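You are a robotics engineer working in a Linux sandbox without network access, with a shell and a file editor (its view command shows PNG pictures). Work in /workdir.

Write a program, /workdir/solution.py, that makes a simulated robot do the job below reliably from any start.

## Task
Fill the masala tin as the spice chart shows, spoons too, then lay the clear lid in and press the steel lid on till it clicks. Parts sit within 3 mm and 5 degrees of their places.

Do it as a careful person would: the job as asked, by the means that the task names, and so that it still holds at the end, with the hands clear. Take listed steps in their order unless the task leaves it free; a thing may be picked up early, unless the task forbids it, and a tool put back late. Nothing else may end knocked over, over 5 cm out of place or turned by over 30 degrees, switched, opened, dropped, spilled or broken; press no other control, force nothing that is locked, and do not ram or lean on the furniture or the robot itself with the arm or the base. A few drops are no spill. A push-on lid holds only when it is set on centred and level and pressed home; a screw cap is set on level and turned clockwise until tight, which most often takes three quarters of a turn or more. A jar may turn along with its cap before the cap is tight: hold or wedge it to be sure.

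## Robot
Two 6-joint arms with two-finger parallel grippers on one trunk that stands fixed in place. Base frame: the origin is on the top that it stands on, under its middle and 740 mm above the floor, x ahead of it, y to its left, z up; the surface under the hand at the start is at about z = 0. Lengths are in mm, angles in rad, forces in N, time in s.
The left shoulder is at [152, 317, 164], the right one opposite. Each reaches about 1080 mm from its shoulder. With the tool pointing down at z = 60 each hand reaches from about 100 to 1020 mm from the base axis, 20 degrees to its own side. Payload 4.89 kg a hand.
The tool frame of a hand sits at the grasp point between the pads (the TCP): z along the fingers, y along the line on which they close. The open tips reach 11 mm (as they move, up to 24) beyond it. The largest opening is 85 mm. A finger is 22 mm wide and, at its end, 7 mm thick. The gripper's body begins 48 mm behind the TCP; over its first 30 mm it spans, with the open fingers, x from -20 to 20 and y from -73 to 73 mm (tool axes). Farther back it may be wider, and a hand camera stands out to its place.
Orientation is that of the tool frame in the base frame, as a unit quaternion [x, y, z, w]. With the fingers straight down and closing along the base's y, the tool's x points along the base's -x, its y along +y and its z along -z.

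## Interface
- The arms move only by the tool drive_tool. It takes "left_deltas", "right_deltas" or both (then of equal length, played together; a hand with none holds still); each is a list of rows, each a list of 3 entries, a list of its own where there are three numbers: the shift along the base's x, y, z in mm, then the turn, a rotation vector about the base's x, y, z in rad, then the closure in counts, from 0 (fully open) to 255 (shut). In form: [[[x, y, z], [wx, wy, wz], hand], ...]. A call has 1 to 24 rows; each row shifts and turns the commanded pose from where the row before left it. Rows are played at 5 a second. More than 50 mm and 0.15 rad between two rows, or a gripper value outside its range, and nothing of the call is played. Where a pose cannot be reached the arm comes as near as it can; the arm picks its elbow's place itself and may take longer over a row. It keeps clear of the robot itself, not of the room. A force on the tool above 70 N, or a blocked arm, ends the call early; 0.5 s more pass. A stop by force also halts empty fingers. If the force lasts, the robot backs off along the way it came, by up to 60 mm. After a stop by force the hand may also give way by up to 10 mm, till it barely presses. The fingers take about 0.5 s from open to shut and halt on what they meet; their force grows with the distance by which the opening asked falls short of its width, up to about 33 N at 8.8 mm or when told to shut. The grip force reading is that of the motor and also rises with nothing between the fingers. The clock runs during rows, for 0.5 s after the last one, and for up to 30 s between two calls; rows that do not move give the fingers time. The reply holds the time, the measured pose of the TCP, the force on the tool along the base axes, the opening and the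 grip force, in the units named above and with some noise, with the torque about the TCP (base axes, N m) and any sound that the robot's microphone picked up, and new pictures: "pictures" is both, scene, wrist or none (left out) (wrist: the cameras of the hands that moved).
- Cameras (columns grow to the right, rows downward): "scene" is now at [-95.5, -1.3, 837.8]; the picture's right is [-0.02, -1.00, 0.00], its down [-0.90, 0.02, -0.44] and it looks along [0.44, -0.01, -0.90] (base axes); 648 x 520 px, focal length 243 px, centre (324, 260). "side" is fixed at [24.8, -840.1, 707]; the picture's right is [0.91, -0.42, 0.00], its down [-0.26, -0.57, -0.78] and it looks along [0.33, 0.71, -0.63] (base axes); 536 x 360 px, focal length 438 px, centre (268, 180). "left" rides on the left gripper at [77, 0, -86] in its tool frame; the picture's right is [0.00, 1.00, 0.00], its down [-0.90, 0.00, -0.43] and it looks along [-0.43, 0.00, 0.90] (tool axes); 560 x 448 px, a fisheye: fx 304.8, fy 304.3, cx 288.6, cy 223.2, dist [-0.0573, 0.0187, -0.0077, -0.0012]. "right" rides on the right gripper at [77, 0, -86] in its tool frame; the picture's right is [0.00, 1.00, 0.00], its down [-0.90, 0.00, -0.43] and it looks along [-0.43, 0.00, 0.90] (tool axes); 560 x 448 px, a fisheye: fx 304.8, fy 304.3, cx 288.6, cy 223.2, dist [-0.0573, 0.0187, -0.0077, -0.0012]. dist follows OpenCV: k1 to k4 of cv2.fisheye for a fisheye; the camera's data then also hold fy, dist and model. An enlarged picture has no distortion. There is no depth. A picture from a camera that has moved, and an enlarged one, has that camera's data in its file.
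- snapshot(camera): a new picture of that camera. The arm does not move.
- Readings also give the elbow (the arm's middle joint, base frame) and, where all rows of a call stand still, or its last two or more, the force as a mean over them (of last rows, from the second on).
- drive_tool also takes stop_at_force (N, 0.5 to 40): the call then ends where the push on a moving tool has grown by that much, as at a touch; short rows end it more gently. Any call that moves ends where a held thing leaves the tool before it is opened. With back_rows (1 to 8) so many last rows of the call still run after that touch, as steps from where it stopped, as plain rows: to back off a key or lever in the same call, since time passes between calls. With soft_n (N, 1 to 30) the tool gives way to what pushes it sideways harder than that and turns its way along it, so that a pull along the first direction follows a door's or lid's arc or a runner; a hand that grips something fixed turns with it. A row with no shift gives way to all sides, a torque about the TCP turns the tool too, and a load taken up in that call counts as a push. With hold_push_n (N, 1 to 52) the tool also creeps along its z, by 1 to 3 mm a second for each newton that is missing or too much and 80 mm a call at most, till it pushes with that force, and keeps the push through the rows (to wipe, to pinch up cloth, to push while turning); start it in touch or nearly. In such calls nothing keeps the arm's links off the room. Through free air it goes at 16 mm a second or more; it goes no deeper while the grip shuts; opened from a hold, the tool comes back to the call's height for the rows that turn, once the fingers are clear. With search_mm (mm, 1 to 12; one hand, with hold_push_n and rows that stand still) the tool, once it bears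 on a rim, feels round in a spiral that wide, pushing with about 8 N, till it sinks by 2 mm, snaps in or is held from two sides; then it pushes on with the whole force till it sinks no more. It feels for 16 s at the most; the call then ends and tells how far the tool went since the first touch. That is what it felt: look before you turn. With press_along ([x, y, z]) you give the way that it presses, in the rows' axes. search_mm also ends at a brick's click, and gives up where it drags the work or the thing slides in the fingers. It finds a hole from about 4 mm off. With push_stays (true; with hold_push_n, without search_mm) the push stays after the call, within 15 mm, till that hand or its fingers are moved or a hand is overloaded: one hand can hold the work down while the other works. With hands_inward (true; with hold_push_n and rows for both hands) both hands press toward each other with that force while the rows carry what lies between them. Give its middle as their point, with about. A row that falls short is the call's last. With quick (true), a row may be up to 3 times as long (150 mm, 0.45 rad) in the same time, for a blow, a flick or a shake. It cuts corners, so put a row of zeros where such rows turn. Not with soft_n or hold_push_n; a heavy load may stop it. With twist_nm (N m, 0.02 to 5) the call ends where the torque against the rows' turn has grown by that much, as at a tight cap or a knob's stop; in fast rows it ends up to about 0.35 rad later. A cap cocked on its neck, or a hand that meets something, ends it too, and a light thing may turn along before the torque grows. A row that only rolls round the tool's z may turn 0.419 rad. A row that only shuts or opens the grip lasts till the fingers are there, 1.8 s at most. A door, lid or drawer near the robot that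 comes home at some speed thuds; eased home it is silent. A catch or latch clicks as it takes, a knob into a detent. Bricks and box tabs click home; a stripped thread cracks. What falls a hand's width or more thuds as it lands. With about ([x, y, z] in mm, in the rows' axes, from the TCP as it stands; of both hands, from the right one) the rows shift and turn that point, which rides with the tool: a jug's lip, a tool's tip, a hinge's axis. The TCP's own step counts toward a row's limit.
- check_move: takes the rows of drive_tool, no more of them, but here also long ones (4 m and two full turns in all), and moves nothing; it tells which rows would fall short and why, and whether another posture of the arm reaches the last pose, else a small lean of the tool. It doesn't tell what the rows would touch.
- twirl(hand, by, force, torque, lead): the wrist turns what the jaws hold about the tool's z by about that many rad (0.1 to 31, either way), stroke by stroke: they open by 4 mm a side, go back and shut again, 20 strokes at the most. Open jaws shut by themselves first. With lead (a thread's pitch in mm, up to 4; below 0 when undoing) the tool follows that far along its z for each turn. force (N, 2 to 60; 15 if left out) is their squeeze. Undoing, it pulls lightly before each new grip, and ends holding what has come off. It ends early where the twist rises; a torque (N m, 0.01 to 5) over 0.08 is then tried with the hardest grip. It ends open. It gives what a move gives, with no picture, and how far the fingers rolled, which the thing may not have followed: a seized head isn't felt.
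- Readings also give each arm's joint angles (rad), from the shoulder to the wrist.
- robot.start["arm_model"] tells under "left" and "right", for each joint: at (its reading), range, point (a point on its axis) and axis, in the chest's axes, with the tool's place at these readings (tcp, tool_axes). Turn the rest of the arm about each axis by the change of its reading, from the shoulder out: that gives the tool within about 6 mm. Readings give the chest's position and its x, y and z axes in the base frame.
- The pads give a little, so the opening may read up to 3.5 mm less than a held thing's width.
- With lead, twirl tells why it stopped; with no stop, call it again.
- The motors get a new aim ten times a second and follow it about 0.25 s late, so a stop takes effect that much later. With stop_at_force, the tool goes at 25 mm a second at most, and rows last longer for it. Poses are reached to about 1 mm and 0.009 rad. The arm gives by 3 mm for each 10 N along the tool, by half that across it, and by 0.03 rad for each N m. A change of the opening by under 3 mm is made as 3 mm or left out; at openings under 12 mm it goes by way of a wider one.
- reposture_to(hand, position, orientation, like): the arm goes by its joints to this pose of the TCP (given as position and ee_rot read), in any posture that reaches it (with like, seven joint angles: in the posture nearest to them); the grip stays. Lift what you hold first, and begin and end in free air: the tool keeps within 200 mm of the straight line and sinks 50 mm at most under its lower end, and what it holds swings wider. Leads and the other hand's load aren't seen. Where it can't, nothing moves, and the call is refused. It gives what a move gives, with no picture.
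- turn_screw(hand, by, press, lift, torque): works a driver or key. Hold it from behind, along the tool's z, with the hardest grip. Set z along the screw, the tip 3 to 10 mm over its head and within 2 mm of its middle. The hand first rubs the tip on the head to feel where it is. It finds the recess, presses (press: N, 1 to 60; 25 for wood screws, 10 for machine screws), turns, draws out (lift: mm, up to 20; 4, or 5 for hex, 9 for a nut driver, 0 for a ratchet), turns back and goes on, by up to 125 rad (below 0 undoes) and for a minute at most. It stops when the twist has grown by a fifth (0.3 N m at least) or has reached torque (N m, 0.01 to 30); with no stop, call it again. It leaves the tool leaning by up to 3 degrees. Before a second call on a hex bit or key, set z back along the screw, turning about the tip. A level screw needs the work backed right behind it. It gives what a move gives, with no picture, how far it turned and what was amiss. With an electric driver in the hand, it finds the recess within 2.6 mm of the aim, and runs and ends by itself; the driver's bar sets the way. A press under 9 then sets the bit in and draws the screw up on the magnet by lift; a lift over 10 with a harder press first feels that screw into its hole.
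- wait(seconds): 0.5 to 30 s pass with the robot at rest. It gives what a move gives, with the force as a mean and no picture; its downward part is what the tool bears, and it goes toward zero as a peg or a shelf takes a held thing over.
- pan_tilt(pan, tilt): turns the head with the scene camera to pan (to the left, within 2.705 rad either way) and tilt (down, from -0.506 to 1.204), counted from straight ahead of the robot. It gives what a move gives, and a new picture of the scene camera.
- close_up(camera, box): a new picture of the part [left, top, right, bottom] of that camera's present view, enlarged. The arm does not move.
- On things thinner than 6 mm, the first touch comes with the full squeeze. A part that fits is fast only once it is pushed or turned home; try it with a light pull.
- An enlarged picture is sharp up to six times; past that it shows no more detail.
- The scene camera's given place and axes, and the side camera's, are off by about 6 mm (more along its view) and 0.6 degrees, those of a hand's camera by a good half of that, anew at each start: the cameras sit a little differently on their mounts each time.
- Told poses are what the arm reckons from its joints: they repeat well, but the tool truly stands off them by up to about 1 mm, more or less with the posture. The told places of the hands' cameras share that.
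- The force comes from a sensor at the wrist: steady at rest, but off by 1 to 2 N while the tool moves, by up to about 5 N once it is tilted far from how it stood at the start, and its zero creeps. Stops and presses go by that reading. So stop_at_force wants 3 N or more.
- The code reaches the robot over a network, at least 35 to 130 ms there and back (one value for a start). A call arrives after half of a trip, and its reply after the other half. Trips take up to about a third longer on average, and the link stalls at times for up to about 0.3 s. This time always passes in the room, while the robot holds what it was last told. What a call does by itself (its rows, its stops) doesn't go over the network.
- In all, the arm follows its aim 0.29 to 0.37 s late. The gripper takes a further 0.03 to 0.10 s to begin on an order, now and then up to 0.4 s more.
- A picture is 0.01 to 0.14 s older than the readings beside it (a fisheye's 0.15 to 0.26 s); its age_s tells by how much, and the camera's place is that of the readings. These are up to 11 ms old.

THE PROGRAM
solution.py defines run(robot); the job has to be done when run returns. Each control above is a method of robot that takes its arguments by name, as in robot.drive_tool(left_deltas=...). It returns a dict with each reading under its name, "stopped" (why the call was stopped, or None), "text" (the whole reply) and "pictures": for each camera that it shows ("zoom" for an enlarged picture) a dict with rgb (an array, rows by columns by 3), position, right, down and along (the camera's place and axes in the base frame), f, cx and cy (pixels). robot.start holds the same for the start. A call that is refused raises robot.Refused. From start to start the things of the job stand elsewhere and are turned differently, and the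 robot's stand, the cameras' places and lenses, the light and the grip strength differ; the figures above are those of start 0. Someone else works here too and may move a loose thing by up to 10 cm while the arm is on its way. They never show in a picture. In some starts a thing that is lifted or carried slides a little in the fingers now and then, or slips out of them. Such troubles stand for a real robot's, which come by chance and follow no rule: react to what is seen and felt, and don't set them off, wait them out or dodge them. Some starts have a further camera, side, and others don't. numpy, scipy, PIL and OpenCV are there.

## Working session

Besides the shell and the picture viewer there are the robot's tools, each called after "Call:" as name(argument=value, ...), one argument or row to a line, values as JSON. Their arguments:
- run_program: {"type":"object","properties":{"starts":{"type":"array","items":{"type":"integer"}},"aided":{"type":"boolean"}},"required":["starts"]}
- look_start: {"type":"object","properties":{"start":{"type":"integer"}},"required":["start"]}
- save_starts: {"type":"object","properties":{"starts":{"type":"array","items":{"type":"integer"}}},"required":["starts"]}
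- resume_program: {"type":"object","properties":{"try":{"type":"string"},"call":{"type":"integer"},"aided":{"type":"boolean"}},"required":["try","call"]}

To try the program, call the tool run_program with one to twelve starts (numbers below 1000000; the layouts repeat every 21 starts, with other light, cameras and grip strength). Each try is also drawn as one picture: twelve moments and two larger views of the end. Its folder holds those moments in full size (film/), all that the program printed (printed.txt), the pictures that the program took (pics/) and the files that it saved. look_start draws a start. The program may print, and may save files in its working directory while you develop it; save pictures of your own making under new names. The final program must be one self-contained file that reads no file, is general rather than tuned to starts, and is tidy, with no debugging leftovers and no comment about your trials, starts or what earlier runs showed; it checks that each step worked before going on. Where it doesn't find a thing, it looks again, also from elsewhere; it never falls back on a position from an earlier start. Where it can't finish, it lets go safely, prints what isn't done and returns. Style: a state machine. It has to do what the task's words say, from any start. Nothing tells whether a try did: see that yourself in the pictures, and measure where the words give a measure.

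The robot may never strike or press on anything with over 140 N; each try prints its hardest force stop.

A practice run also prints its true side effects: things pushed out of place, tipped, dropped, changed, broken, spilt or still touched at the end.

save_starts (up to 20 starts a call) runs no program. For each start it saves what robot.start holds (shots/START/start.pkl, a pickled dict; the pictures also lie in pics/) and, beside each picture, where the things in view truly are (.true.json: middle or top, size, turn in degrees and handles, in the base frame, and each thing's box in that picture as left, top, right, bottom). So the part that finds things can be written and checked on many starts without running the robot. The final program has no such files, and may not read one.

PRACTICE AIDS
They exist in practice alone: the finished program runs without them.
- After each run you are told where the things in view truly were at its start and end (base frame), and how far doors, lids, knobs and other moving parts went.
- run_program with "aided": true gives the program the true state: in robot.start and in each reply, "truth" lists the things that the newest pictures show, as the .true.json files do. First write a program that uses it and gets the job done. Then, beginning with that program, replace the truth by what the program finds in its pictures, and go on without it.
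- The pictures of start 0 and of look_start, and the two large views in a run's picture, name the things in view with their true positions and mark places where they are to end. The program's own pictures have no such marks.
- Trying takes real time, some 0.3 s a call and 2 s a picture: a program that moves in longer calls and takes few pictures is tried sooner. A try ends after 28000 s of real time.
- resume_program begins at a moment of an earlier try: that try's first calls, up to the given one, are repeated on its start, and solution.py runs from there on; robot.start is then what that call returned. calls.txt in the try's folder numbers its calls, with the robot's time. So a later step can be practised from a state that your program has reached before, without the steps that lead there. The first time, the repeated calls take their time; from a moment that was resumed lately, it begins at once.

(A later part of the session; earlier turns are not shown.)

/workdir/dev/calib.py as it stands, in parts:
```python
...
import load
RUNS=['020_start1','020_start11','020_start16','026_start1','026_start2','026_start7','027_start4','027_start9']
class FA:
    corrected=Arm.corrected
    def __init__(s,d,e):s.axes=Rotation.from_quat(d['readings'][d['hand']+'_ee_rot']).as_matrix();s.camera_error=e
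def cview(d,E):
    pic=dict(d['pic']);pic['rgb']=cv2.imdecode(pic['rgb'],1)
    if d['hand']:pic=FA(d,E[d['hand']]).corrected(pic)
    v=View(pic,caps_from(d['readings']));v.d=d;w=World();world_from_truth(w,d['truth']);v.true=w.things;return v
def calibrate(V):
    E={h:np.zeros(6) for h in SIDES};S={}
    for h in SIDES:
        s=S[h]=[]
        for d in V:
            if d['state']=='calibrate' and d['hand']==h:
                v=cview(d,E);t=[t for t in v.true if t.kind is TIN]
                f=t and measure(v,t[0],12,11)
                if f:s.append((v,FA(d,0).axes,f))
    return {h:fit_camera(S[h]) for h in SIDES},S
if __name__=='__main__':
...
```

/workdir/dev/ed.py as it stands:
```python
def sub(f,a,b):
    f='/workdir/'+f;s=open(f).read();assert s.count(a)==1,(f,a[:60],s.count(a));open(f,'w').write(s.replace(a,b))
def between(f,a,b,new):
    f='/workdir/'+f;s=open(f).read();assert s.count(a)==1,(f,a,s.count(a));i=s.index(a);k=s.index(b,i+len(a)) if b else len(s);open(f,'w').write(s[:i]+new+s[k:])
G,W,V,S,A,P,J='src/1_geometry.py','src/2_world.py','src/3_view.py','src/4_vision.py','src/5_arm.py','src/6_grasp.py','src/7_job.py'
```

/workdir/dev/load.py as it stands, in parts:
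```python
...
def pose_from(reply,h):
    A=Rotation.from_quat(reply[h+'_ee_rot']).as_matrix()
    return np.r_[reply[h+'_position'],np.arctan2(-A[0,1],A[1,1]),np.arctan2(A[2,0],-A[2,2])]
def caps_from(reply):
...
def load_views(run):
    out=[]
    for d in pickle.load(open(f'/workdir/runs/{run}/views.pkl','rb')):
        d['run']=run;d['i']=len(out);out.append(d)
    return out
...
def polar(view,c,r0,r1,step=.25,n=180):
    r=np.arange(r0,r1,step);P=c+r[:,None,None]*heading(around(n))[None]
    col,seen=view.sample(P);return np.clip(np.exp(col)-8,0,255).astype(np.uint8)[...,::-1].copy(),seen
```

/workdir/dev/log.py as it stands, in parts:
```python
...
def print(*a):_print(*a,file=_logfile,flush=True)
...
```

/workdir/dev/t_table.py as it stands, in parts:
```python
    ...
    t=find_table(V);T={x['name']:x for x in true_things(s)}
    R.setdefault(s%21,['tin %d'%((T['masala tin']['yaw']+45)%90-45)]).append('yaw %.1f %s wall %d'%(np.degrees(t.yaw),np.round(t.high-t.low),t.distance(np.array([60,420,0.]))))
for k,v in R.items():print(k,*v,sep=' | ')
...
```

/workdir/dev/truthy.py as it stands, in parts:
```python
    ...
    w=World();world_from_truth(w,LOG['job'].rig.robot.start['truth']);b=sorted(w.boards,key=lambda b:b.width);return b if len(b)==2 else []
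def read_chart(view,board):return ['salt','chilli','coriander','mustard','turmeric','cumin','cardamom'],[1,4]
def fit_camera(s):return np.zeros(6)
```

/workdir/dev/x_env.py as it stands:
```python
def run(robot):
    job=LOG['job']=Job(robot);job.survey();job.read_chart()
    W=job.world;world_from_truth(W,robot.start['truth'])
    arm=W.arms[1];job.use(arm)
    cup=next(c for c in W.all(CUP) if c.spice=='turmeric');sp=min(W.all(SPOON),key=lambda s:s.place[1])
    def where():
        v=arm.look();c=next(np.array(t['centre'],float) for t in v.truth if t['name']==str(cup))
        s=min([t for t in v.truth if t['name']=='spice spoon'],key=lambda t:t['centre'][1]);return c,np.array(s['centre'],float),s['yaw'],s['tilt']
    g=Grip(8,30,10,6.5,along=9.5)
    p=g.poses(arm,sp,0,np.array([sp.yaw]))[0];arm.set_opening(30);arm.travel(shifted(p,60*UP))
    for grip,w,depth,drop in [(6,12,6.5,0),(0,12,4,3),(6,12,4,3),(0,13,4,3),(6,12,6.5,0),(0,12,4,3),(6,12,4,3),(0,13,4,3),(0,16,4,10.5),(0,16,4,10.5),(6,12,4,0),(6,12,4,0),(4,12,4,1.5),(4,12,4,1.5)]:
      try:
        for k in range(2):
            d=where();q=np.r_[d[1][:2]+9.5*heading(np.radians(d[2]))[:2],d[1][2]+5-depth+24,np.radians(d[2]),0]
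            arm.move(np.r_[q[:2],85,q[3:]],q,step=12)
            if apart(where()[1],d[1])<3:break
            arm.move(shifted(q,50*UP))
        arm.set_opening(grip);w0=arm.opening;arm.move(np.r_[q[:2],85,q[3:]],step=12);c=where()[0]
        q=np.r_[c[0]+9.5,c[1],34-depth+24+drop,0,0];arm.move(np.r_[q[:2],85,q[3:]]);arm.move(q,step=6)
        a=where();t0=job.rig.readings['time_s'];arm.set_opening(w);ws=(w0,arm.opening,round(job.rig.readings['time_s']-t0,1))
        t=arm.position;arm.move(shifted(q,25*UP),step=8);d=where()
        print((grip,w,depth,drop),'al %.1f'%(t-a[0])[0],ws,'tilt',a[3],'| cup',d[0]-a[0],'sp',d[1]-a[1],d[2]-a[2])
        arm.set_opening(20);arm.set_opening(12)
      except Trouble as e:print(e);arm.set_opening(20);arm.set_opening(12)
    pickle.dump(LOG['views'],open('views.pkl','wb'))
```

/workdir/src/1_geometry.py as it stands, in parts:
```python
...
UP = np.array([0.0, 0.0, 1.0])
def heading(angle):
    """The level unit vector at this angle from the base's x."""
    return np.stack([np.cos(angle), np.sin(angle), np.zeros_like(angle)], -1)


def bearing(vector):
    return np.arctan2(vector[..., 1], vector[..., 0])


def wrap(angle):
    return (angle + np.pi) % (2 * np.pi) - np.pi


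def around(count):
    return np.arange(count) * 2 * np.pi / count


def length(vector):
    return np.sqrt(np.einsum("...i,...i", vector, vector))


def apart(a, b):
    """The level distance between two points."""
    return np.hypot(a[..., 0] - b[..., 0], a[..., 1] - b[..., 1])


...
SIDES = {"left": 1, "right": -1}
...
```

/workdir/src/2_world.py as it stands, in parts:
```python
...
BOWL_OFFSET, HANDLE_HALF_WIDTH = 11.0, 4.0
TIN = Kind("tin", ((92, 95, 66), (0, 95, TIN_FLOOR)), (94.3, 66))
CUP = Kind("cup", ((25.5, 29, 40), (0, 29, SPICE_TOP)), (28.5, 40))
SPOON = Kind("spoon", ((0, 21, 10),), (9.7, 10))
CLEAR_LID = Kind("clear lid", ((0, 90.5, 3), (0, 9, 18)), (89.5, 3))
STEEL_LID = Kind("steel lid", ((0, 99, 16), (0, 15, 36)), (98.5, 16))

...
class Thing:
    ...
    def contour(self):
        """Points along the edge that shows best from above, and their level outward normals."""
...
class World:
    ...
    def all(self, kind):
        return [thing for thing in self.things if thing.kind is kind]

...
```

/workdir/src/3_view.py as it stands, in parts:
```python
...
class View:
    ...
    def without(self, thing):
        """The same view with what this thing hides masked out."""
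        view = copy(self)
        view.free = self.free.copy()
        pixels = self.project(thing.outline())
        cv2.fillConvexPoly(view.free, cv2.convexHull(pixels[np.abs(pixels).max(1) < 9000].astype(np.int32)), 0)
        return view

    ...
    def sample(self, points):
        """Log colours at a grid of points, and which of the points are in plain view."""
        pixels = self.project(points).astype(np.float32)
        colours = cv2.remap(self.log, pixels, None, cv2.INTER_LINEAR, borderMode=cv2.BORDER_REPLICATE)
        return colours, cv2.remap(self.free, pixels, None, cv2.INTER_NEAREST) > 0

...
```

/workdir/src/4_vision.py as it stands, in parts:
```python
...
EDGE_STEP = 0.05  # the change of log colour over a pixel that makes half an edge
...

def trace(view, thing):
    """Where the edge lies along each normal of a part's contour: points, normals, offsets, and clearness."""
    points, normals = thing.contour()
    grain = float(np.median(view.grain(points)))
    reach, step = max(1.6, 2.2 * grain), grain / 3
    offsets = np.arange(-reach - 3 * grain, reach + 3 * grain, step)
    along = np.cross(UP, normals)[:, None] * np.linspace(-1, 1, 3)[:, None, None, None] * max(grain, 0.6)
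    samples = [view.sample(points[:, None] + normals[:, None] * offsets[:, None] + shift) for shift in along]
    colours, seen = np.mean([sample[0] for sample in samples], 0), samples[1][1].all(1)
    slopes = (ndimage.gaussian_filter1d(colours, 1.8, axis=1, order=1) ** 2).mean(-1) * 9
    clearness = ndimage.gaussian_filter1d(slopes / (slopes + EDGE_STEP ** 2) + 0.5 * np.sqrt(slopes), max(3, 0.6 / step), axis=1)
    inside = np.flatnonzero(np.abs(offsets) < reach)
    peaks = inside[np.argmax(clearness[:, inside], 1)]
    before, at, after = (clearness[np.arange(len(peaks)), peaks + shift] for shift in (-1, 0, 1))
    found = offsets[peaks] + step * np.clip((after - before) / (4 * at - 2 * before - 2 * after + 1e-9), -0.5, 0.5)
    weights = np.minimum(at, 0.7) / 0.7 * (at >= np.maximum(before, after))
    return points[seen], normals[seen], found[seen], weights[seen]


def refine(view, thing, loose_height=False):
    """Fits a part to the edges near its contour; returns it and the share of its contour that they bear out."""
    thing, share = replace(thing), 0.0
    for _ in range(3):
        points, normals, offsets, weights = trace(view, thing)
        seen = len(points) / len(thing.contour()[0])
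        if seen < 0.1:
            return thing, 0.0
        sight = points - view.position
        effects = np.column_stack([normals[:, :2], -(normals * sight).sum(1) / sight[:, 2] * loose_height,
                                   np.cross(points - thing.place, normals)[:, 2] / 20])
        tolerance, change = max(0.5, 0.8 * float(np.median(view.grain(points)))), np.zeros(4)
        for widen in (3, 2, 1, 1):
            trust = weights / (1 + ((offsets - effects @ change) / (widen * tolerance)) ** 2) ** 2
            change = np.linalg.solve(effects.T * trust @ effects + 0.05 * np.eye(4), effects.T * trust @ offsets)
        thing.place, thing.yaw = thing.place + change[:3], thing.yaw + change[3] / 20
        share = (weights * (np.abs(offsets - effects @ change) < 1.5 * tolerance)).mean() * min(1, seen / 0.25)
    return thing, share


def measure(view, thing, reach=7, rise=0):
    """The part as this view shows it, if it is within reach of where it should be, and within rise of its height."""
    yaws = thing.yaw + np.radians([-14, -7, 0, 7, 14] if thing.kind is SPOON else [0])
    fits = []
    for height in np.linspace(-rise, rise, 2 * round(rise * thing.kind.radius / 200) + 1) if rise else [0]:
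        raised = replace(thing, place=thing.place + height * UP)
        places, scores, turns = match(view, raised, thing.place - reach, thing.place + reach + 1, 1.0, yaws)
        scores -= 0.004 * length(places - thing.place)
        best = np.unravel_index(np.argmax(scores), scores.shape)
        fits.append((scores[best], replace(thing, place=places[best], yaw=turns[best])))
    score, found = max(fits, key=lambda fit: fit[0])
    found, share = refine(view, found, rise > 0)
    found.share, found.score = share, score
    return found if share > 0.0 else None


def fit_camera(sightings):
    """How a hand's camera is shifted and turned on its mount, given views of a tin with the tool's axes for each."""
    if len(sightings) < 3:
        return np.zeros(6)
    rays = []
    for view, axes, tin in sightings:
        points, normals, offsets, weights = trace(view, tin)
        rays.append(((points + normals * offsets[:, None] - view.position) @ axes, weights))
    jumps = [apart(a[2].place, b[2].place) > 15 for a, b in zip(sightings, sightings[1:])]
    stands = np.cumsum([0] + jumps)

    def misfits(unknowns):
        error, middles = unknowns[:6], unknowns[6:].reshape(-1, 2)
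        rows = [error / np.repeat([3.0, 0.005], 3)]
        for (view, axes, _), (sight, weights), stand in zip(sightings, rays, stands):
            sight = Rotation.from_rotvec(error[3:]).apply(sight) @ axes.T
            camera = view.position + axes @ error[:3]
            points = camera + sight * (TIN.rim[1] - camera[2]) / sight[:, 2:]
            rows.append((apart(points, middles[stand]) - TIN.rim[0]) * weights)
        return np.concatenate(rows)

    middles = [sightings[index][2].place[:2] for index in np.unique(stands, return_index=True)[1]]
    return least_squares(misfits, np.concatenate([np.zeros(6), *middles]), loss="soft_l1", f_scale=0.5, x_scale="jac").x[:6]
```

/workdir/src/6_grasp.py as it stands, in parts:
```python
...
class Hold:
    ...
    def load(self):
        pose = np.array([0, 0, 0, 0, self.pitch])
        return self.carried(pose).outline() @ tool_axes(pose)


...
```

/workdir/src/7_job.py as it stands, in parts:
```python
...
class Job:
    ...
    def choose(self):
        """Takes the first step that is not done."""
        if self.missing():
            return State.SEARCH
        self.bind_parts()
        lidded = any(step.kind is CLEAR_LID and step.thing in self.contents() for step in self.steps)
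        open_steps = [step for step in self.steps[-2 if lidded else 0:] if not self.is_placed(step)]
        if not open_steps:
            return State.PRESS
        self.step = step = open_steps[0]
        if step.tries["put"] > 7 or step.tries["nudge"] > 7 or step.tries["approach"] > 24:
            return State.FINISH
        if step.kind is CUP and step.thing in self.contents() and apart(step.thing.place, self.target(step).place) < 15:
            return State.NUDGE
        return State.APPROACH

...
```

```bash
cd /workdir/dev && python3 - <<'E'
from ed import *
between(S,'def fit_camera(sightings):',None,'''def fit_camera(sightings):
    """How a hand's camera is shifted and turned on its mount, and how far the views then still disagree.

    A sighting is a view, the tool's axes at the time, and the tin as that view shows it.
    """
    rays = []
    for view, axes, tin in sightings:
        points, normals, offsets, weights = trace(view, tin)
        rays.append((view.position, axes, (points + normals * offsets[:, None] - view.position) @ axes, weights))

    def misfits(unknowns):
        shift, turn, middle = np.split(unknowns, [3, 6])
        rows = []
        for position, axes, sight, weights in rays:
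            camera, sight = position + axes @ shift, Rotation.from_rotvec(turn).apply(sight) @ axes.T
            points = camera + sight * (TIN.rim[1] - camera[2]) / sight[:, 2:]
            rows.append((apart(points, middle) - TIN.rim[0]) * weights)
        return rows

    fit = least_squares(lambda unknowns: np.concatenate([*misfits(unknowns), unknowns[:3] / 4, unknowns[3:6] / 0.005]),
                        np.r_[np.zeros(6), sightings[0][2].place[:2]], loss="soft_l1", f_scale=0.5, x_scale="jac")
    return fit.x[:6], max(np.median(np.abs(row)) for row in misfits(fit.x))
''')
sub('dev/calib.py',"    return {h:fit_camera(S[h]) for h in SIDES},S","""    F={h:fit_camera(S[h]) for h in SIDES};print([round(f[1],2) for f in F.values()])
    return {h:F[h][0] if F[h][1]<.6 else fit_camera(S[h][2:])[0] for h in SIDES},S""")
E
python3 calib.py | grep "^\["; cat > t_measure.py <<'E'
from calib import *
import collections
np.set_printoptions(suppress=True,precision=2,linewidth=200)
CAL=pickle.load(open('cal.pkl','rb'));rng=np.random.default_rng(0);R=collections.defaultdict(list);bad=[]
def level(t):return t.place[2]
for r in sys.argv[1:] or RUNS:
    seen=collections.Counter()
    for d in load_views(r):
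        if not d['hand'] or d['state'] in('search',):continue
        seen[d['state'],d['step']]+=1
        if seen[d['state'],d['step']]>3:continue
        v=cview(d,CAL[r]);tcp=np.array(d['readings'][d['hand']+'_position']);held=d['held'] and d['held'][1]
        tin=[t for t in v.true if t.kind is TIN];lids=[t for t in v.true if t.kind in(CLEAR_LID,STEEL_LID) and t.place[2]>20]
        if d['held'] and 'lid' in d['held'][0] and lids:v2=v.without(lids[-1])
        else:v2=v
        e0=None
        for t in sorted(v.true,key=lambda t:t.kind is not TIN):
            isheld=d['held'] and apart(t.place,held)<8 and d['held'][0].endswith(t.kind.name)
            intin=tin and t.kind is not TIN and apart(t.place,tin[0].place)<80 and not isheld
            near=apart(t.place,tcp)<(100 if intin or t.kind is TIN else 25)
            if not near or (lids and not isheld and t is not max(lids,key=lambda l:l.place[2]) and (t.kind is not TIN or any(l.kind is STEEL_LID and apart(l.place,t.place)<20 for l in lids) or (d['held'] and apart(held,t.place)<20))):continue
            if d['state'] in('approach','grasp') and t.kind is TIN:continue
            g=replace(t,place=t.place+np.r_[rng.uniform(-3,3,2),0],yaw=t.yaw+rng.uniform(-.08,.08)*(t.kind is SPOON))
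            f=measure(v if isheld else v2,g)
            key=(t.kind.name,'held' if isheld else d['state'] if t.kind is TIN else ('in '+d['state']) if intin else 'free')
            if f is None:R[key].append([99,99,99,0,0,0]);continue
            e=(f.place-t.place)[:2]
            if t.kind is TIN:e0=e
            if intin and e0 is not None:e=e-e0
            z=refine(v if isheld else v2,f,True)[0].place[2]-t.place[2]
            R[key].append([*e,np.degrees(wrap(f.yaw-t.yaw))*(t.kind is SPOON),f.share,f.score,z])
            if length(e)>2.3 or f.share<.45:bad.append((r,d['i'],key,t.spice,e.round(1).tolist(),round(float(f.share),2)))
            for k in range(1):
                g=replace(t,place=t.place+rng.uniform(16,40)*heading(rng.uniform(0,7)))
                if not any(o.kind is g.kind and apart(o.place,g.place)<12 for o in v.true):
                    f=measure(v if isheld else v2,g);R[t.kind.name,'FALSE'].append([0,0,0,f.share if f else 0,f.score if f else 0,0])
for k in sorted(R):
    a=np.array(R[k]);e=np.hypot(a[:,0],a[:,1])
    print('%-24s n%4d err 50/95/max'%(' '.join(k),len(a)),np.percentile(e,[50,95,100]),'yaw %.1f'%np.abs(a[:,2]).max(),'share',np.percentile(a[:,3],[0,5,50,95,100]),'score',np.percentile(a[:,4],[0,50,100]),'z %.1f sd %.1f'%(np.median(a[:,5]),a[:,5].std()))
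pickle.dump(bad,open('bad.pkl','wb'));print(len(bad))
E
time python3 t_measure.py
```

```text
[np.float64(0.24), np.float64(0.42)]
[np.float64(0.32), np.float64(0.28)]
[np.float64(0.2), np.float64(0.18)]
[np.float64(0.35), np.float64(0.41)]
[np.float64(0.23), np.float64(0.38)]
[np.float64(38.44), np.float64(0.36)]
[np.float64(0.29), np.float64(0.29)]
[np.float64(0.31), np.float64(0.35)]
clear lid FALSE          n  26 err 50/95/max [0. 0. 0.] yaw 0.0 share [0.03 0.04 0.07 0.25 0.26] score [0.02 0.06 0.25] z 0.0 sd 0.0
clear lid free           n  18 err 50/95/max [2.66 3.01 3.14] yaw 0.0 share [0.66 0.68 0.71 0.8  0.81] score [0.75 0.8  0.82] z 0.6 sd 0.7
clear lid held           n   4 err 50/95/max [3.06 3.41 3.42] yaw 0.0 share [0.54 0.54 0.57 0.6  0.61] score [0.67 0.69 0.71] z 2.3 sd 0.5
clear lid in inspect     n   4 err 50/95/max [2.82 3.32 3.37] yaw 0.0 share [0.47 0.48 0.52 0.54 0.54] score [0.68 0.68 0.71] z 2.7 sd 0.7
cup FALSE                n 856 err 50/95/max [0. 0. 0.] yaw 0.0 share [0.   0.09 0.23 0.37 0.52] score [-0.18  0.06  0.46] z 0.0 sd 0.0
cup free                 n 113 err 50/95/max [1.06 2.57 3.44] yaw 0.0 share [0.38 0.43 0.62 0.89 0.98] score [0.65 0.76 0.88] z -1.0 sd 2.4
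cup held                 n 108 err 50/95/max [0.94 3.58 5.88] yaw 0.0 share [0.26 0.4  0.74 1.   1.  ] score [0.49 0.72 0.88] z -0.2 sd 1.9
cup in approach          n  33 err 50/95/max [  1.41 140.01 140.01] yaw 99.0 share [0.   0.   0.57 0.83 0.88] score [0.   0.62 0.84] z 0.0 sd 2.6
cup in grasp             n   9 err 50/95/max [  3.52 140.01 140.01] yaw 99.0 share [0.   0.   0.45 0.71 0.75] score [0.   0.52 0.81] z 0.0 sd 2.3
cup in inspect           n 447 err 50/95/max [1.06 2.87 9.99] yaw 0.0 share [0.16 0.37 0.65 0.87 0.96] score [0.33 0.68 0.88] z -0.3 sd 3.8
cup in put               n 163 err 50/95/max [  2.    11.16 140.01] yaw 99.0 share [0.   0.17 0.56 0.87 1.  ] score [-0.07  0.6   0.84] z -0.2 sd 2.7
spoon FALSE              n  86 err 50/95/max [0. 0. 0.] yaw 0.0 share [0.   0.   0.3  0.51 0.56] score [-0.01  0.15  0.52] z 0.0 sd 0.0
spoon free               n  33 err 50/95/max [0.92 1.49 1.77] yaw 3.5 share [0.26 0.43 0.81 0.98 1.  ] score [0.52 0.71 0.81] z 1.2 sd 1.5
spoon held               n  29 err 50/95/max [  4.11 140.01 140.01] yaw 99.0 share [0.   0.   0.61 0.82 0.89] score [0.   0.38 0.78] z 0.0 sd 1.2
spoon in approach        n   6 err 50/95/max [1.22 2.92 3.35] yaw 2.8 share [0.46 0.47 0.6  0.8  0.85] score [0.36 0.44 0.76] z 0.9 sd 2.1
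spoon in grasp           n   1 err 50/95/max [140.01 140.01 140.01] yaw 99.0 share [0. 0. 0. 0. 0.] score [0. 0. 0.] z 0.0 sd 0.0
spoon in inspect         n  30 err 50/95/max [1.16 2.44 3.8 ] yaw 6.8 share [0.4  0.44 0.55 0.79 0.83] score [0.74 0.8  0.85] z 6.2 sd 2.1
steel lid FALSE          n  10 err 50/95/max [0. 0. 0.] yaw 0.0 share [0.02 0.02 0.07 0.2  0.29] score [-0.    0.04  0.19] z 0.0 sd 0.0
steel lid held           n   6 err 50/95/max [3.89 5.28 5.37] yaw 0.0 share [0.34 0.35 0.42 0.53 0.53] score [0.41 0.43 0.59] z -3.8 sd 2.2
steel lid in inspect     n   4 err 50/95/max [4.38 4.46 4.46] yaw 0.0 share [0.28 0.28 0.31 0.33 0.33] score [0.33 0.34 0.37] z -6.5 sd 0.2
tin FALSE                n 194 err 50/95/max [0. 0. 0.] yaw 0.0 share [0.03 0.06 0.13 0.24 0.9 ] score [0.01 0.13 0.39] z 0.0 sd 0.0
tin calibrate            n  24 err 50/95/max [0.64 1.16 6.07] yaw 0.0 share [0.66 0.78 0.91 0.98 1.  ] score [0.62 0.73 0.81] z 0.2 sd 0.4
tin inspect              n  97 err 50/95/max [0.76 2.01 2.81] yaw 0.0 share [0.27 0.38 0.64 0.96 0.99] score [0.53 0.67 0.84] z -1.0 sd 0.8
tin put                  n  73 err 50/95/max [1.12 2.54 3.06] yaw 0.0 share [0.37 0.41 0.72 0.97 1.  ] score [0.42 0.63 0.8 ] z -0.9 sd 0.9
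294
real	0m34.390s
user	0m33.361s
sys	0m1.208s
```

```bash
cd /workdir/dev && cat > t1.py <<'E'
from calib import *
CAL=pickle.load(open('cal.pkl','rb'))
def strip(v,t,label):
    r=t.kind.rim[0];im,seen=polar(v,t.place+t.kind.rim[1]*UP,r-7,r+7,.125,900);im[~seen]//=2
    im[56,::6]=(0,0,255);im[[40,72],::18]=(255,0,0);cv2.putText(im,label,(3,12),0,.45,(0,255,255),1);return im
S=[]
for r,i,k,sp in [('027_start4',86,STEEL_LID,''),('027_start4',81,STEEL_LID,''),('027_start4',77,CLEAR_LID,''),('027_start4',74,CLEAR_LID,''),('027_start4',75,CLEAR_LID,''),('027_start4',12,TIN,''),('027_start4',72,TIN,''),('020_start1',59,TIN,''),('020_start1',11,TIN,''),('026_start2',40,TIN,''),
   ('020_start1',59,CUP,'salt'),('020_start1',59,CUP,'chilli'),('020_start1',59,CUP,'cumin'),('020_start1',59,CUP,'mustard'),('027_start4',72,CUP,'salt'),('027_start4',72,CUP,'turmeric'),('027_start4',72,CUP,'mustard'),('027_start4',72,CUP,'cardamom')]:
    v=cview(load_views(r)[i],CAL[r]);t=[t for t in v.true if t.kind is k and t.spice==sp][0];S.append(strip(v,t,f"{r} {i} {t} {v.d['state']}"))
cv2.imwrite('/workdir/v/show.png',np.hstack([np.vstack(S[:9]),np.vstack(S[9:])]))
E
python3 t1.py
```

```text
(no output)
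```

View /workdir/v/show.png

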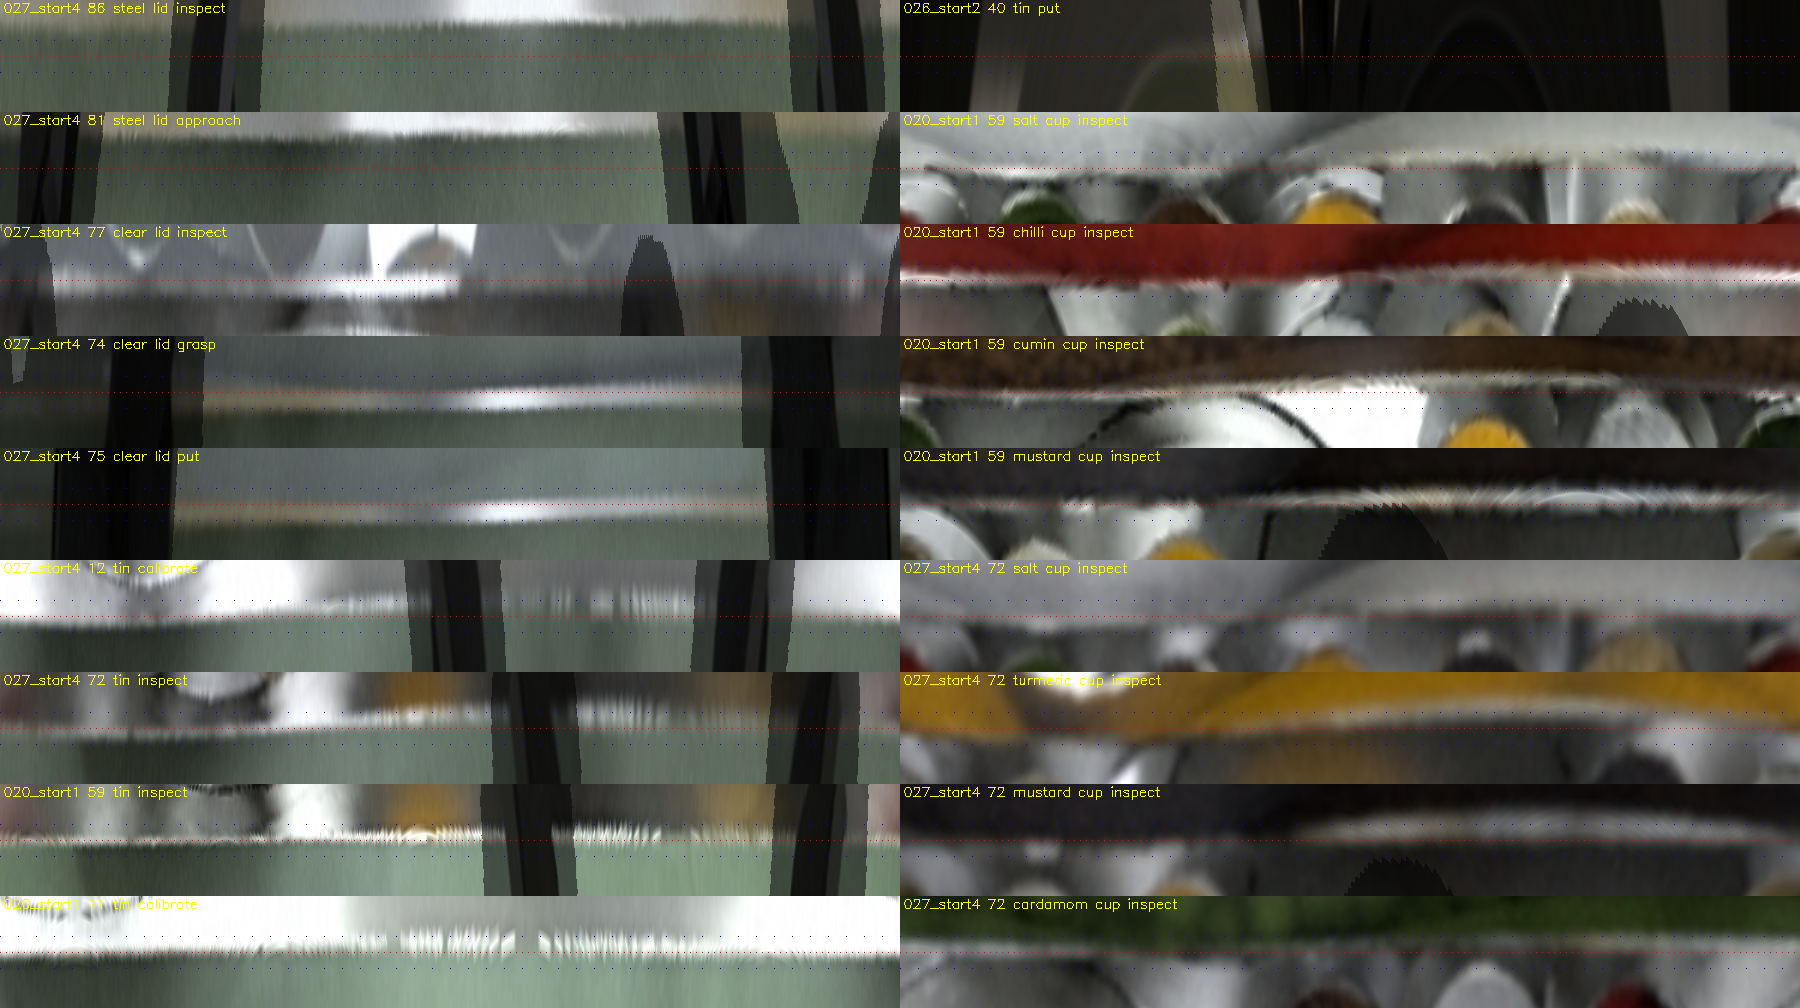

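```bash
cd /workdir/dev && python3 - <<'E'
from ed import *
between(S,'def trace(view','def measure(view','''def trace(view, thing):
    """Where the edge lies along each normal of a part's contour: points, normals, offsets, and clearness.

    A cup's thin rim counts as one edge; of the two edges of other rims, the outer one is taken.
    """
    points, normals = thing.contour()
    grain = float(np.median(view.grain(points)))
    reach, step = max(2.0, 2.5 * grain), grain / 3
    offsets = np.arange(-reach - 3 * grain, reach + 3 * grain, step)
    rays, along = points[:, None] + normals[:, None] * offsets[:, None], np.cross(UP, normals)[:, None] * max(grain, 0.6)
    samples = [view.sample(rays + side * along) for side in (0, -1, 1)]
    colours, seen = np.mean([sample[0] for sample in samples], 0), samples[0][1].all(1)
    slopes = length(ndimage.gaussian_filter1d(colours, 1.5, axis=1, order=1)) * np.sqrt(3)
    clearness = ndimage.gaussian_filter1d(slopes / (slopes + EDGE_STEP), 0.7 / step if thing.kind is CUP else 1, axis=1)
    crests = (clearness == ndimage.maximum_filter1d(clearness, 3, axis=1)) & (np.abs(offsets) < reach)
    peaks = np.argmax((crests * clearness * (1 + 0.35 * (thing.kind is not CUP) * offsets / reach))[:, 1:-1], 1) + 1
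    rows = np.arange(len(peaks))
    before, at, after = (clearness[rows, peaks + shift] for shift in (-1, 0, 1))
    found = offsets[peaks] + step * np.clip((after - before) / (4 * at - 2 * before - 2 * after + 1e-9), -0.5, 0.5)
    weights = np.clip(4 * at - 1.2, 0, 1) * crests[rows, peaks]
    return points[seen], normals[seen], found[seen], weights[seen]


def refine(view, thing, loose_height=False):
    """Fits a part to the edges near its contour; returns it and the share of its contour that they bear out."""
    thing, share = replace(thing), 0.0
    for _ in range(3):
        points, normals, offsets, weights = trace(view, thing)
        seen = len(points) / len(thing.contour()[0])
        if seen < 0.1:
            return thing, 0.0
        sight = points - view.position
        effects = np.column_stack([normals[:, :2], -(normals * sight).sum(1) / sight[:, 2] * loose_height,
                                   np.cross(points - thing.place, normals)[:, 2] / 20, np.full(len(points), not loose_height)])
        stiffness = np.diag([0.05, 0.05, 0.05, 0.05, 0.04 * len(points) / seen])
        tolerance, change = max(0.6, 0.9 * float(np.median(view.grain(points)))), np.zeros(5)
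        for widen in (3, 2, 1.5, 1.5):
            trust = weights / (1 + ((offsets - effects @ change) / (widen * tolerance)) ** 2) ** 2
            change = np.linalg.solve(effects.T * trust @ effects + stiffness, effects.T * trust @ offsets)
        thing.place, thing.yaw = thing.place + change[:3], thing.yaw + change[3] / 20
        share = (weights * (np.abs(offsets - effects @ change) < 1.5 * tolerance)).mean() * min(1, seen / 0.25)
        thing.grow = change[4]
    return thing, share


''')
sub(W,'(98.5, 16))','(99, 10.5))');sub(W,'(89.5, 3))','(90.5, 4))');sub(W,'(28.5, 40))','(28, 40))');sub(W,'(94.3, 66))','(94.8, 66))')
sub('dev/t_measure.py',"f.share,f.score,z])","f.share,f.score,z,getattr(f,'grow',0)])")
sub('dev/t_measure.py',"[99,99,99,0,0,0]","[99,99,99,0,0,0,0]")
sub('dev/t_measure.py',"f.score if f else 0,0])","f.score if f else 0,0,0])")
sub('dev/t_measure.py',"'z %.1f sd %.1f'%(np.median(a[:,5]),a[:,5].std()))","'z %.1f sd %.1f grow %.2f'%(np.median(a[:,5]),a[:,5].std(),np.median(a[:,6])))")
sub('dev/t_measure.py',"if d['state'] in('approach','grasp') and t.kind is TIN:continue","if d['state'] in('approach','grasp') and (t.kind is TIN or intin) or (d['state']=='put' and intin):continue")
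sub('dev/t_measure.py',"np.percentile(a[:,3],[0,5,50,95,100]),'score',np.percentile(a[:,4],[0,50,100])","np.percentile(a[:,3],[0,5,95,100]),'score',np.percentile(a[:,4],[0,100])")
sub('dev/t_measure.py',"' err 50/95/max'" if 0 else "n%4d err 50/95/max","n%4d err")
sub('dev/calib.py',"print([round(f[1],2) for f in F.values()])","VERB and print([round(float(f[1]),2) for f in F.values()])")
sub('dev/calib.py',"class FA:","VERB=0\nclass FA:")
E
cat > t_R.py <<'E'
from calib import *
import calib,load
Vs={r:load_views(r) for r in RUNS if r!='026_start7'}
SS=[s for V in Vs.values() for s in calibrate(V)[1].values()]
for R in(94.0,94.4,94.8,95.2,95.6):
    object.__setattr__(TIN,'rim',(R,66));out=[]
    for s in SS:
        s=[(v,a,refine(v,t,True)[0]) for v,a,t in s];e,sp=fit_camera(s);E={h:e for h in SIDES}
        g=[refine(cview(v.d,E),replace(t,place=np.array([x for x in v.true if x.kind is TIN][0].place)))[0].grow for v,a,t in s]
        out.append([sp,np.mean([g[1],g[3]])-np.mean([g[0],g[2]]),*e])
    print(R,np.mean(out,0).round(3))
E
python3 t_R.py; python3 calib.py >/dev/null; python3 t_measure.py
```

```text
94.0 [ 0.242 -0.148  0.567  0.084 -0.094 -0.    -0.     0.   ]
94.4 [ 2.390e-01  4.200e-02  1.076e+00  8.400e-02 -7.640e-01 -0.000e+00
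 -1.000e-03  0.000e+00]
94.8 [ 0.271  0.232  1.568  0.091 -1.448 -0.    -0.002  0.   ]
95.2 [ 0.312  0.428  2.041  0.091 -2.147 -0.    -0.003  0.   ]
95.6 [ 0.366  0.622  2.471  0.101 -2.88  -0.    -0.003  0.   ]
clear lid FALSE          n  26 err [0. 0. 0.] yaw 0.0 share [0.03 0.03 0.47 0.47] score [0.03 0.33] z 0.0 sd 0.0 grow 0.00
clear lid free           n  18 err [0.69 2.27 2.63] yaw 0.0 share [0.74 0.78 1.   1.  ] score [0.75 0.84] z 1.3 sd 0.7 grow 0.70
clear lid held           n   4 err [1.3  1.81 1.87] yaw 0.0 share [0.87 0.89 1.   1.  ] score [0.76 0.78] z 1.1 sd 0.4 grow 0.54
clear lid in inspect     n   4 err [1.02 1.13 1.14] yaw 0.0 share [0.88 0.88 0.92 0.93] score [0.76 0.78] z 1.0 sd 0.3 grow 0.47
cup FALSE                n 668 err [0. 0. 0.] yaw 0.0 share [0.   0.09 0.42 0.58] score [-0.18  0.49] z 0.0 sd 0.0 grow 0.00
cup free                 n 113 err [1.04 2.23 2.92] yaw 0.0 share [0.66 0.71 1.   1.  ] score [0.61 0.89] z -1.6 sd 2.5 grow -0.35
cup held                 n 108 err [1.2  2.24 2.65] yaw 0.0 share [0.63 0.73 1.   1.  ] score [0.48 0.89] z -1.5 sd 2.2 grow -0.40
cup in inspect           n 447 err [1.01 2.02 3.2 ] yaw 0.0 share [0.53 0.66 0.99 1.  ] score [0.33 0.88] z 1.2 sd 5.3 grow 0.16
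spoon FALSE              n  79 err [0. 0. 0.] yaw 0.0 share [0.   0.   0.65 0.75] score [0.   0.39] z 0.0 sd 0.0 grow 0.00
spoon free               n  33 err [  0.86   2.05 140.01] yaw 99.0 share [0.   0.48 1.   1.  ] score [0.   0.81] z 3.9 sd 1.9 grow 0.35
spoon held               n  29 err [  4.54 140.01 140.01] yaw 99.0 share [0. 0. 1. 1.] score [0.   0.77] z 0.0 sd 1.7 grow 0.00
spoon in inspect         n  30 err [0.87 1.76 1.87] yaw 4.5 share [0.77 0.79 1.   1.  ] score [0.74 0.84] z 9.9 sd 3.0 grow 0.71
steel lid FALSE          n  10 err [0. 0. 0.] yaw 0.0 share [0.01 0.02 0.26 0.33] score [0.01 0.15] z 0.0 sd 0.0 grow 0.00
steel lid held           n   6 err [3.09 3.96 3.97] yaw 0.0 share [0.56 0.58 1.   1.  ] score [0.47 0.84] z 0.6 sd 1.0 grow 0.19
steel lid in inspect     n   4 err [2.75 3.39 3.41] yaw 0.0 share [0.98 0.98 1.   1.  ] score [0.68 0.72] z -1.2 sd 0.2 grow -0.69
tin FALSE                n 194 err [0. 0. 0.] yaw 0.0 share [0.03 0.08 0.31 0.99] score [-0.01  0.3 ] z 0.0 sd 0.0 grow 0.00
tin calibrate            n  24 err [0.53 1.13 7.97] yaw 0.0 share [0.91 0.95 1.   1.  ] score [0.56 0.82] z -0.1 sd 0.3 grow -0.02
tin inspect              n  97 err [0.54 1.4  1.71] yaw 0.0 share [0.65 0.78 1.   1.  ] score [0.54 0.85] z 0.2 sd 0.3 grow 0.12
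tin put                  n  73 err [0.75 1.65 1.87] yaw 0.0 share [0.63 0.77 1.   1.  ] score [0.41 0.81] z -0.1 sd 0.7 grow -0.04
42
```

```bash
cd /workdir/dev && python3 - <<'E'
from ed import *
sub(W,'(94.8, 66))','(94.3, 66))')
E
python3 calib.py >/dev/null; cat > t_cups.py <<'E'
from calib import *
import collections
np.set_printoptions(suppress=True,precision=2,linewidth=200)
CAL=pickle.load(open('cal.pkl','rb'));rows=[];names=[]
for r in RUNS:
    for d in load_views(r):
        if d['state']!='inspect' or 'lid' in d['step']:continue
        v=cview(d,CAL[r]);tin=[t for t in v.true if t.kind is TIN][0];e0=measure(v,tin).place-tin.place;A=FA(d,0).axes
        for t in v.true:
            if t.kind is CUP and t.place[2]>0:
                f=measure(v,t);e=f.place-t.place-e0;s=t.place+40*UP-v.position;s=s/-s[2];u=s*[1,1,0];n=length(u);u/=n
                rows.append([e@u,np.cross(u,e)[2],n,f.grow,e@A[:,0],e@A[:,1],RUNS.index(r)]);names.append(t.spice)
a=np.array(rows);names=np.array(names)
for lo,hi in((0,.25),(.25,.45),(.45,.6),(.6,1)):
    m=(a[:,2]>=lo)&(a[:,2]<hi);print('tan',lo,m.sum(),'radial/tangential/tan/grow/toolx/tooly',a[m,:6].mean(0),'sd',a[m,:6].std(0))
for s in sorted(set(names)):m=names==s;print('%-10s'%s,a[m,:6].mean(0),'sd',a[m,:6].std(0))
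for i,r in enumerate(RUNS):m=a[:,6]==i;print(r,a[m,:6].mean(0),'sd',a[m,:6].std(0))
E
python3 t_cups.py
```

```text
tan 0 83 radial/tangential/tan/grow/toolx/tooly [-0.51  0.12  0.15 -0.73  0.64 -0.01] sd [0.73 0.78 0.05 0.37 0.81 0.59]
tan 0.25 160 radial/tangential/tan/grow/toolx/tooly [-0.54 -0.08  0.39  0.08  0.52 -0.04] sd [0.84 0.65 0.05 0.59 0.8  0.72]
tan 0.45 75 radial/tangential/tan/grow/toolx/tooly [-0.18 -0.09  0.54 -0.03  0.37 -0.19] sd [0.81 0.69 0.04 0.47 0.71 0.7 ]
tan 0.6 144 radial/tangential/tan/grow/toolx/tooly [ 0.19 -0.19  0.7   0.24 -0.16 -0.16] sd [0.76 0.61 0.05 0.44 0.8  0.57]
cardamom   [-0.34  0.09  0.43 -0.44  0.55 -0.16] sd [0.91 0.94 0.23 0.48 1.09 0.56]
chilli     [-0.31  0.22  0.48 -0.39  0.37  0.07] sd [0.91 0.76 0.21 0.51 0.87 0.8 ]
coriander  [-0.33  0.    0.53  0.35  0.23 -0.18] sd [0.76 0.52 0.21 0.37 0.65 0.66]
cumin      [-0.05 -0.32  0.46 -0.4   0.22 -0.09] sd [0.84 0.67 0.24 0.58 0.95 0.55]
mustard    [-0.18 -0.24  0.49 -0.24  0.28 -0.19] sd [0.62 0.67 0.23 0.59 0.68 0.59]
salt       [-0.47 -0.04  0.42  0.47  0.47 -0.05] sd [0.95 0.61 0.01 0.25 0.95 0.6 ]
turmeric   [ 0.01 -0.16  0.46 -0.1   0.06 -0.08] sd [0.89 0.55 0.21 0.56 0.75 0.74]
020_start1 [-0.52 -0.15  0.44 -0.21  0.51 -0.09] sd [0.56 0.45 0.2  0.56 0.56 0.47]
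020_start11 [-0.09  0.07  0.47  0.02  0.2   0.04] sd [0.74 0.68 0.2  0.52 0.76 0.63]
020_start16 [-0.51 -0.04  0.46 -0.02  0.54 -0.03] sd [1.46 0.95 0.2  0.56 1.43 0.99]
026_start1 [-0.51 -0.11  0.45 -0.26  0.52 -0.04] sd [0.53 0.42 0.2  0.61 0.52 0.43]
026_start2 [ 0.23  0.14  0.48  0.07 -0.09 -0.03] sd [0.82 0.58 0.21 0.61 0.85 0.59]
026_start7 [-0.   -0.25  0.47 -0.01  0.09 -0.17] sd [0.62 0.62 0.2  0.65 0.67 0.59]
027_start4 [-0.12 -0.37  0.49  0.01  0.09 -0.37] sd [0.8  0.56 0.2  0.62 0.76 0.61]
027_start9 [-0.31  0.01  0.48  0.11  0.41 -0.12] sd [0.9  0.82 0.2  0.57 0.9  0.76]
```

```bash
cd /workdir/dev && cat > t1.py <<'E'
from calib import *
CAL=pickle.load(open('cal.pkl','rb'))
def strip(v,t,f,label):
    r=t.kind.rim[0];im,seen=polar(v,f.place+t.kind.rim[1]*UP,r-5,r+5,.1,900);im[~seen]//=2
    im[50,::6]=(0,0,255);P,N,o,w=trace(v,f)
    for n,x,k in zip(N,o,w):cv2.circle(im,(int(bearing(n)%(2*np.pi)/2/np.pi*900),int(50+x*10)),2,(255,0,255) if k>.5 else (255,255,0),-1)
    a=around(900);y=50+10*(heading(a)@(t.place-f.place));im[np.clip(y,0,99).astype(int)[::4],np.arange(900)[::4]]=(0,255,0)
    im[:8,int(bearing(v.position-f.place)%(2*np.pi)/2/np.pi*900)-2:][:,:4]=(0,0,255)
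    cv2.putText(im,label,(3,12),0,.45,(0,255,255),1);return im
S=[]
for r in('020_start16','027_start9'):
    d=[d for d in load_views(r) if d['state']=='inspect' and d['step']=='cardamom cup'][0];v=cview(d,CAL[r]);tin=[t for t in v.true if t.kind is TIN][0];f=measure(v,tin);e0=f.place-tin.place
    S.append(strip(v,tin,f,f'{r} tin {e0.round(1)}'))
    for t in v.true:
        if t.kind is CUP:t.place+=e0;f=measure(v,t);S.append(strip(v,t,f,f"{t} {(f.place-t.place).round(1)}"))
cv2.imwrite('/workdir/v/show.png',np.hstack([np.vstack(S[:8]),np.vstack(S[8:])]))
E
python3 t1.py
```

```text
(no output)
```

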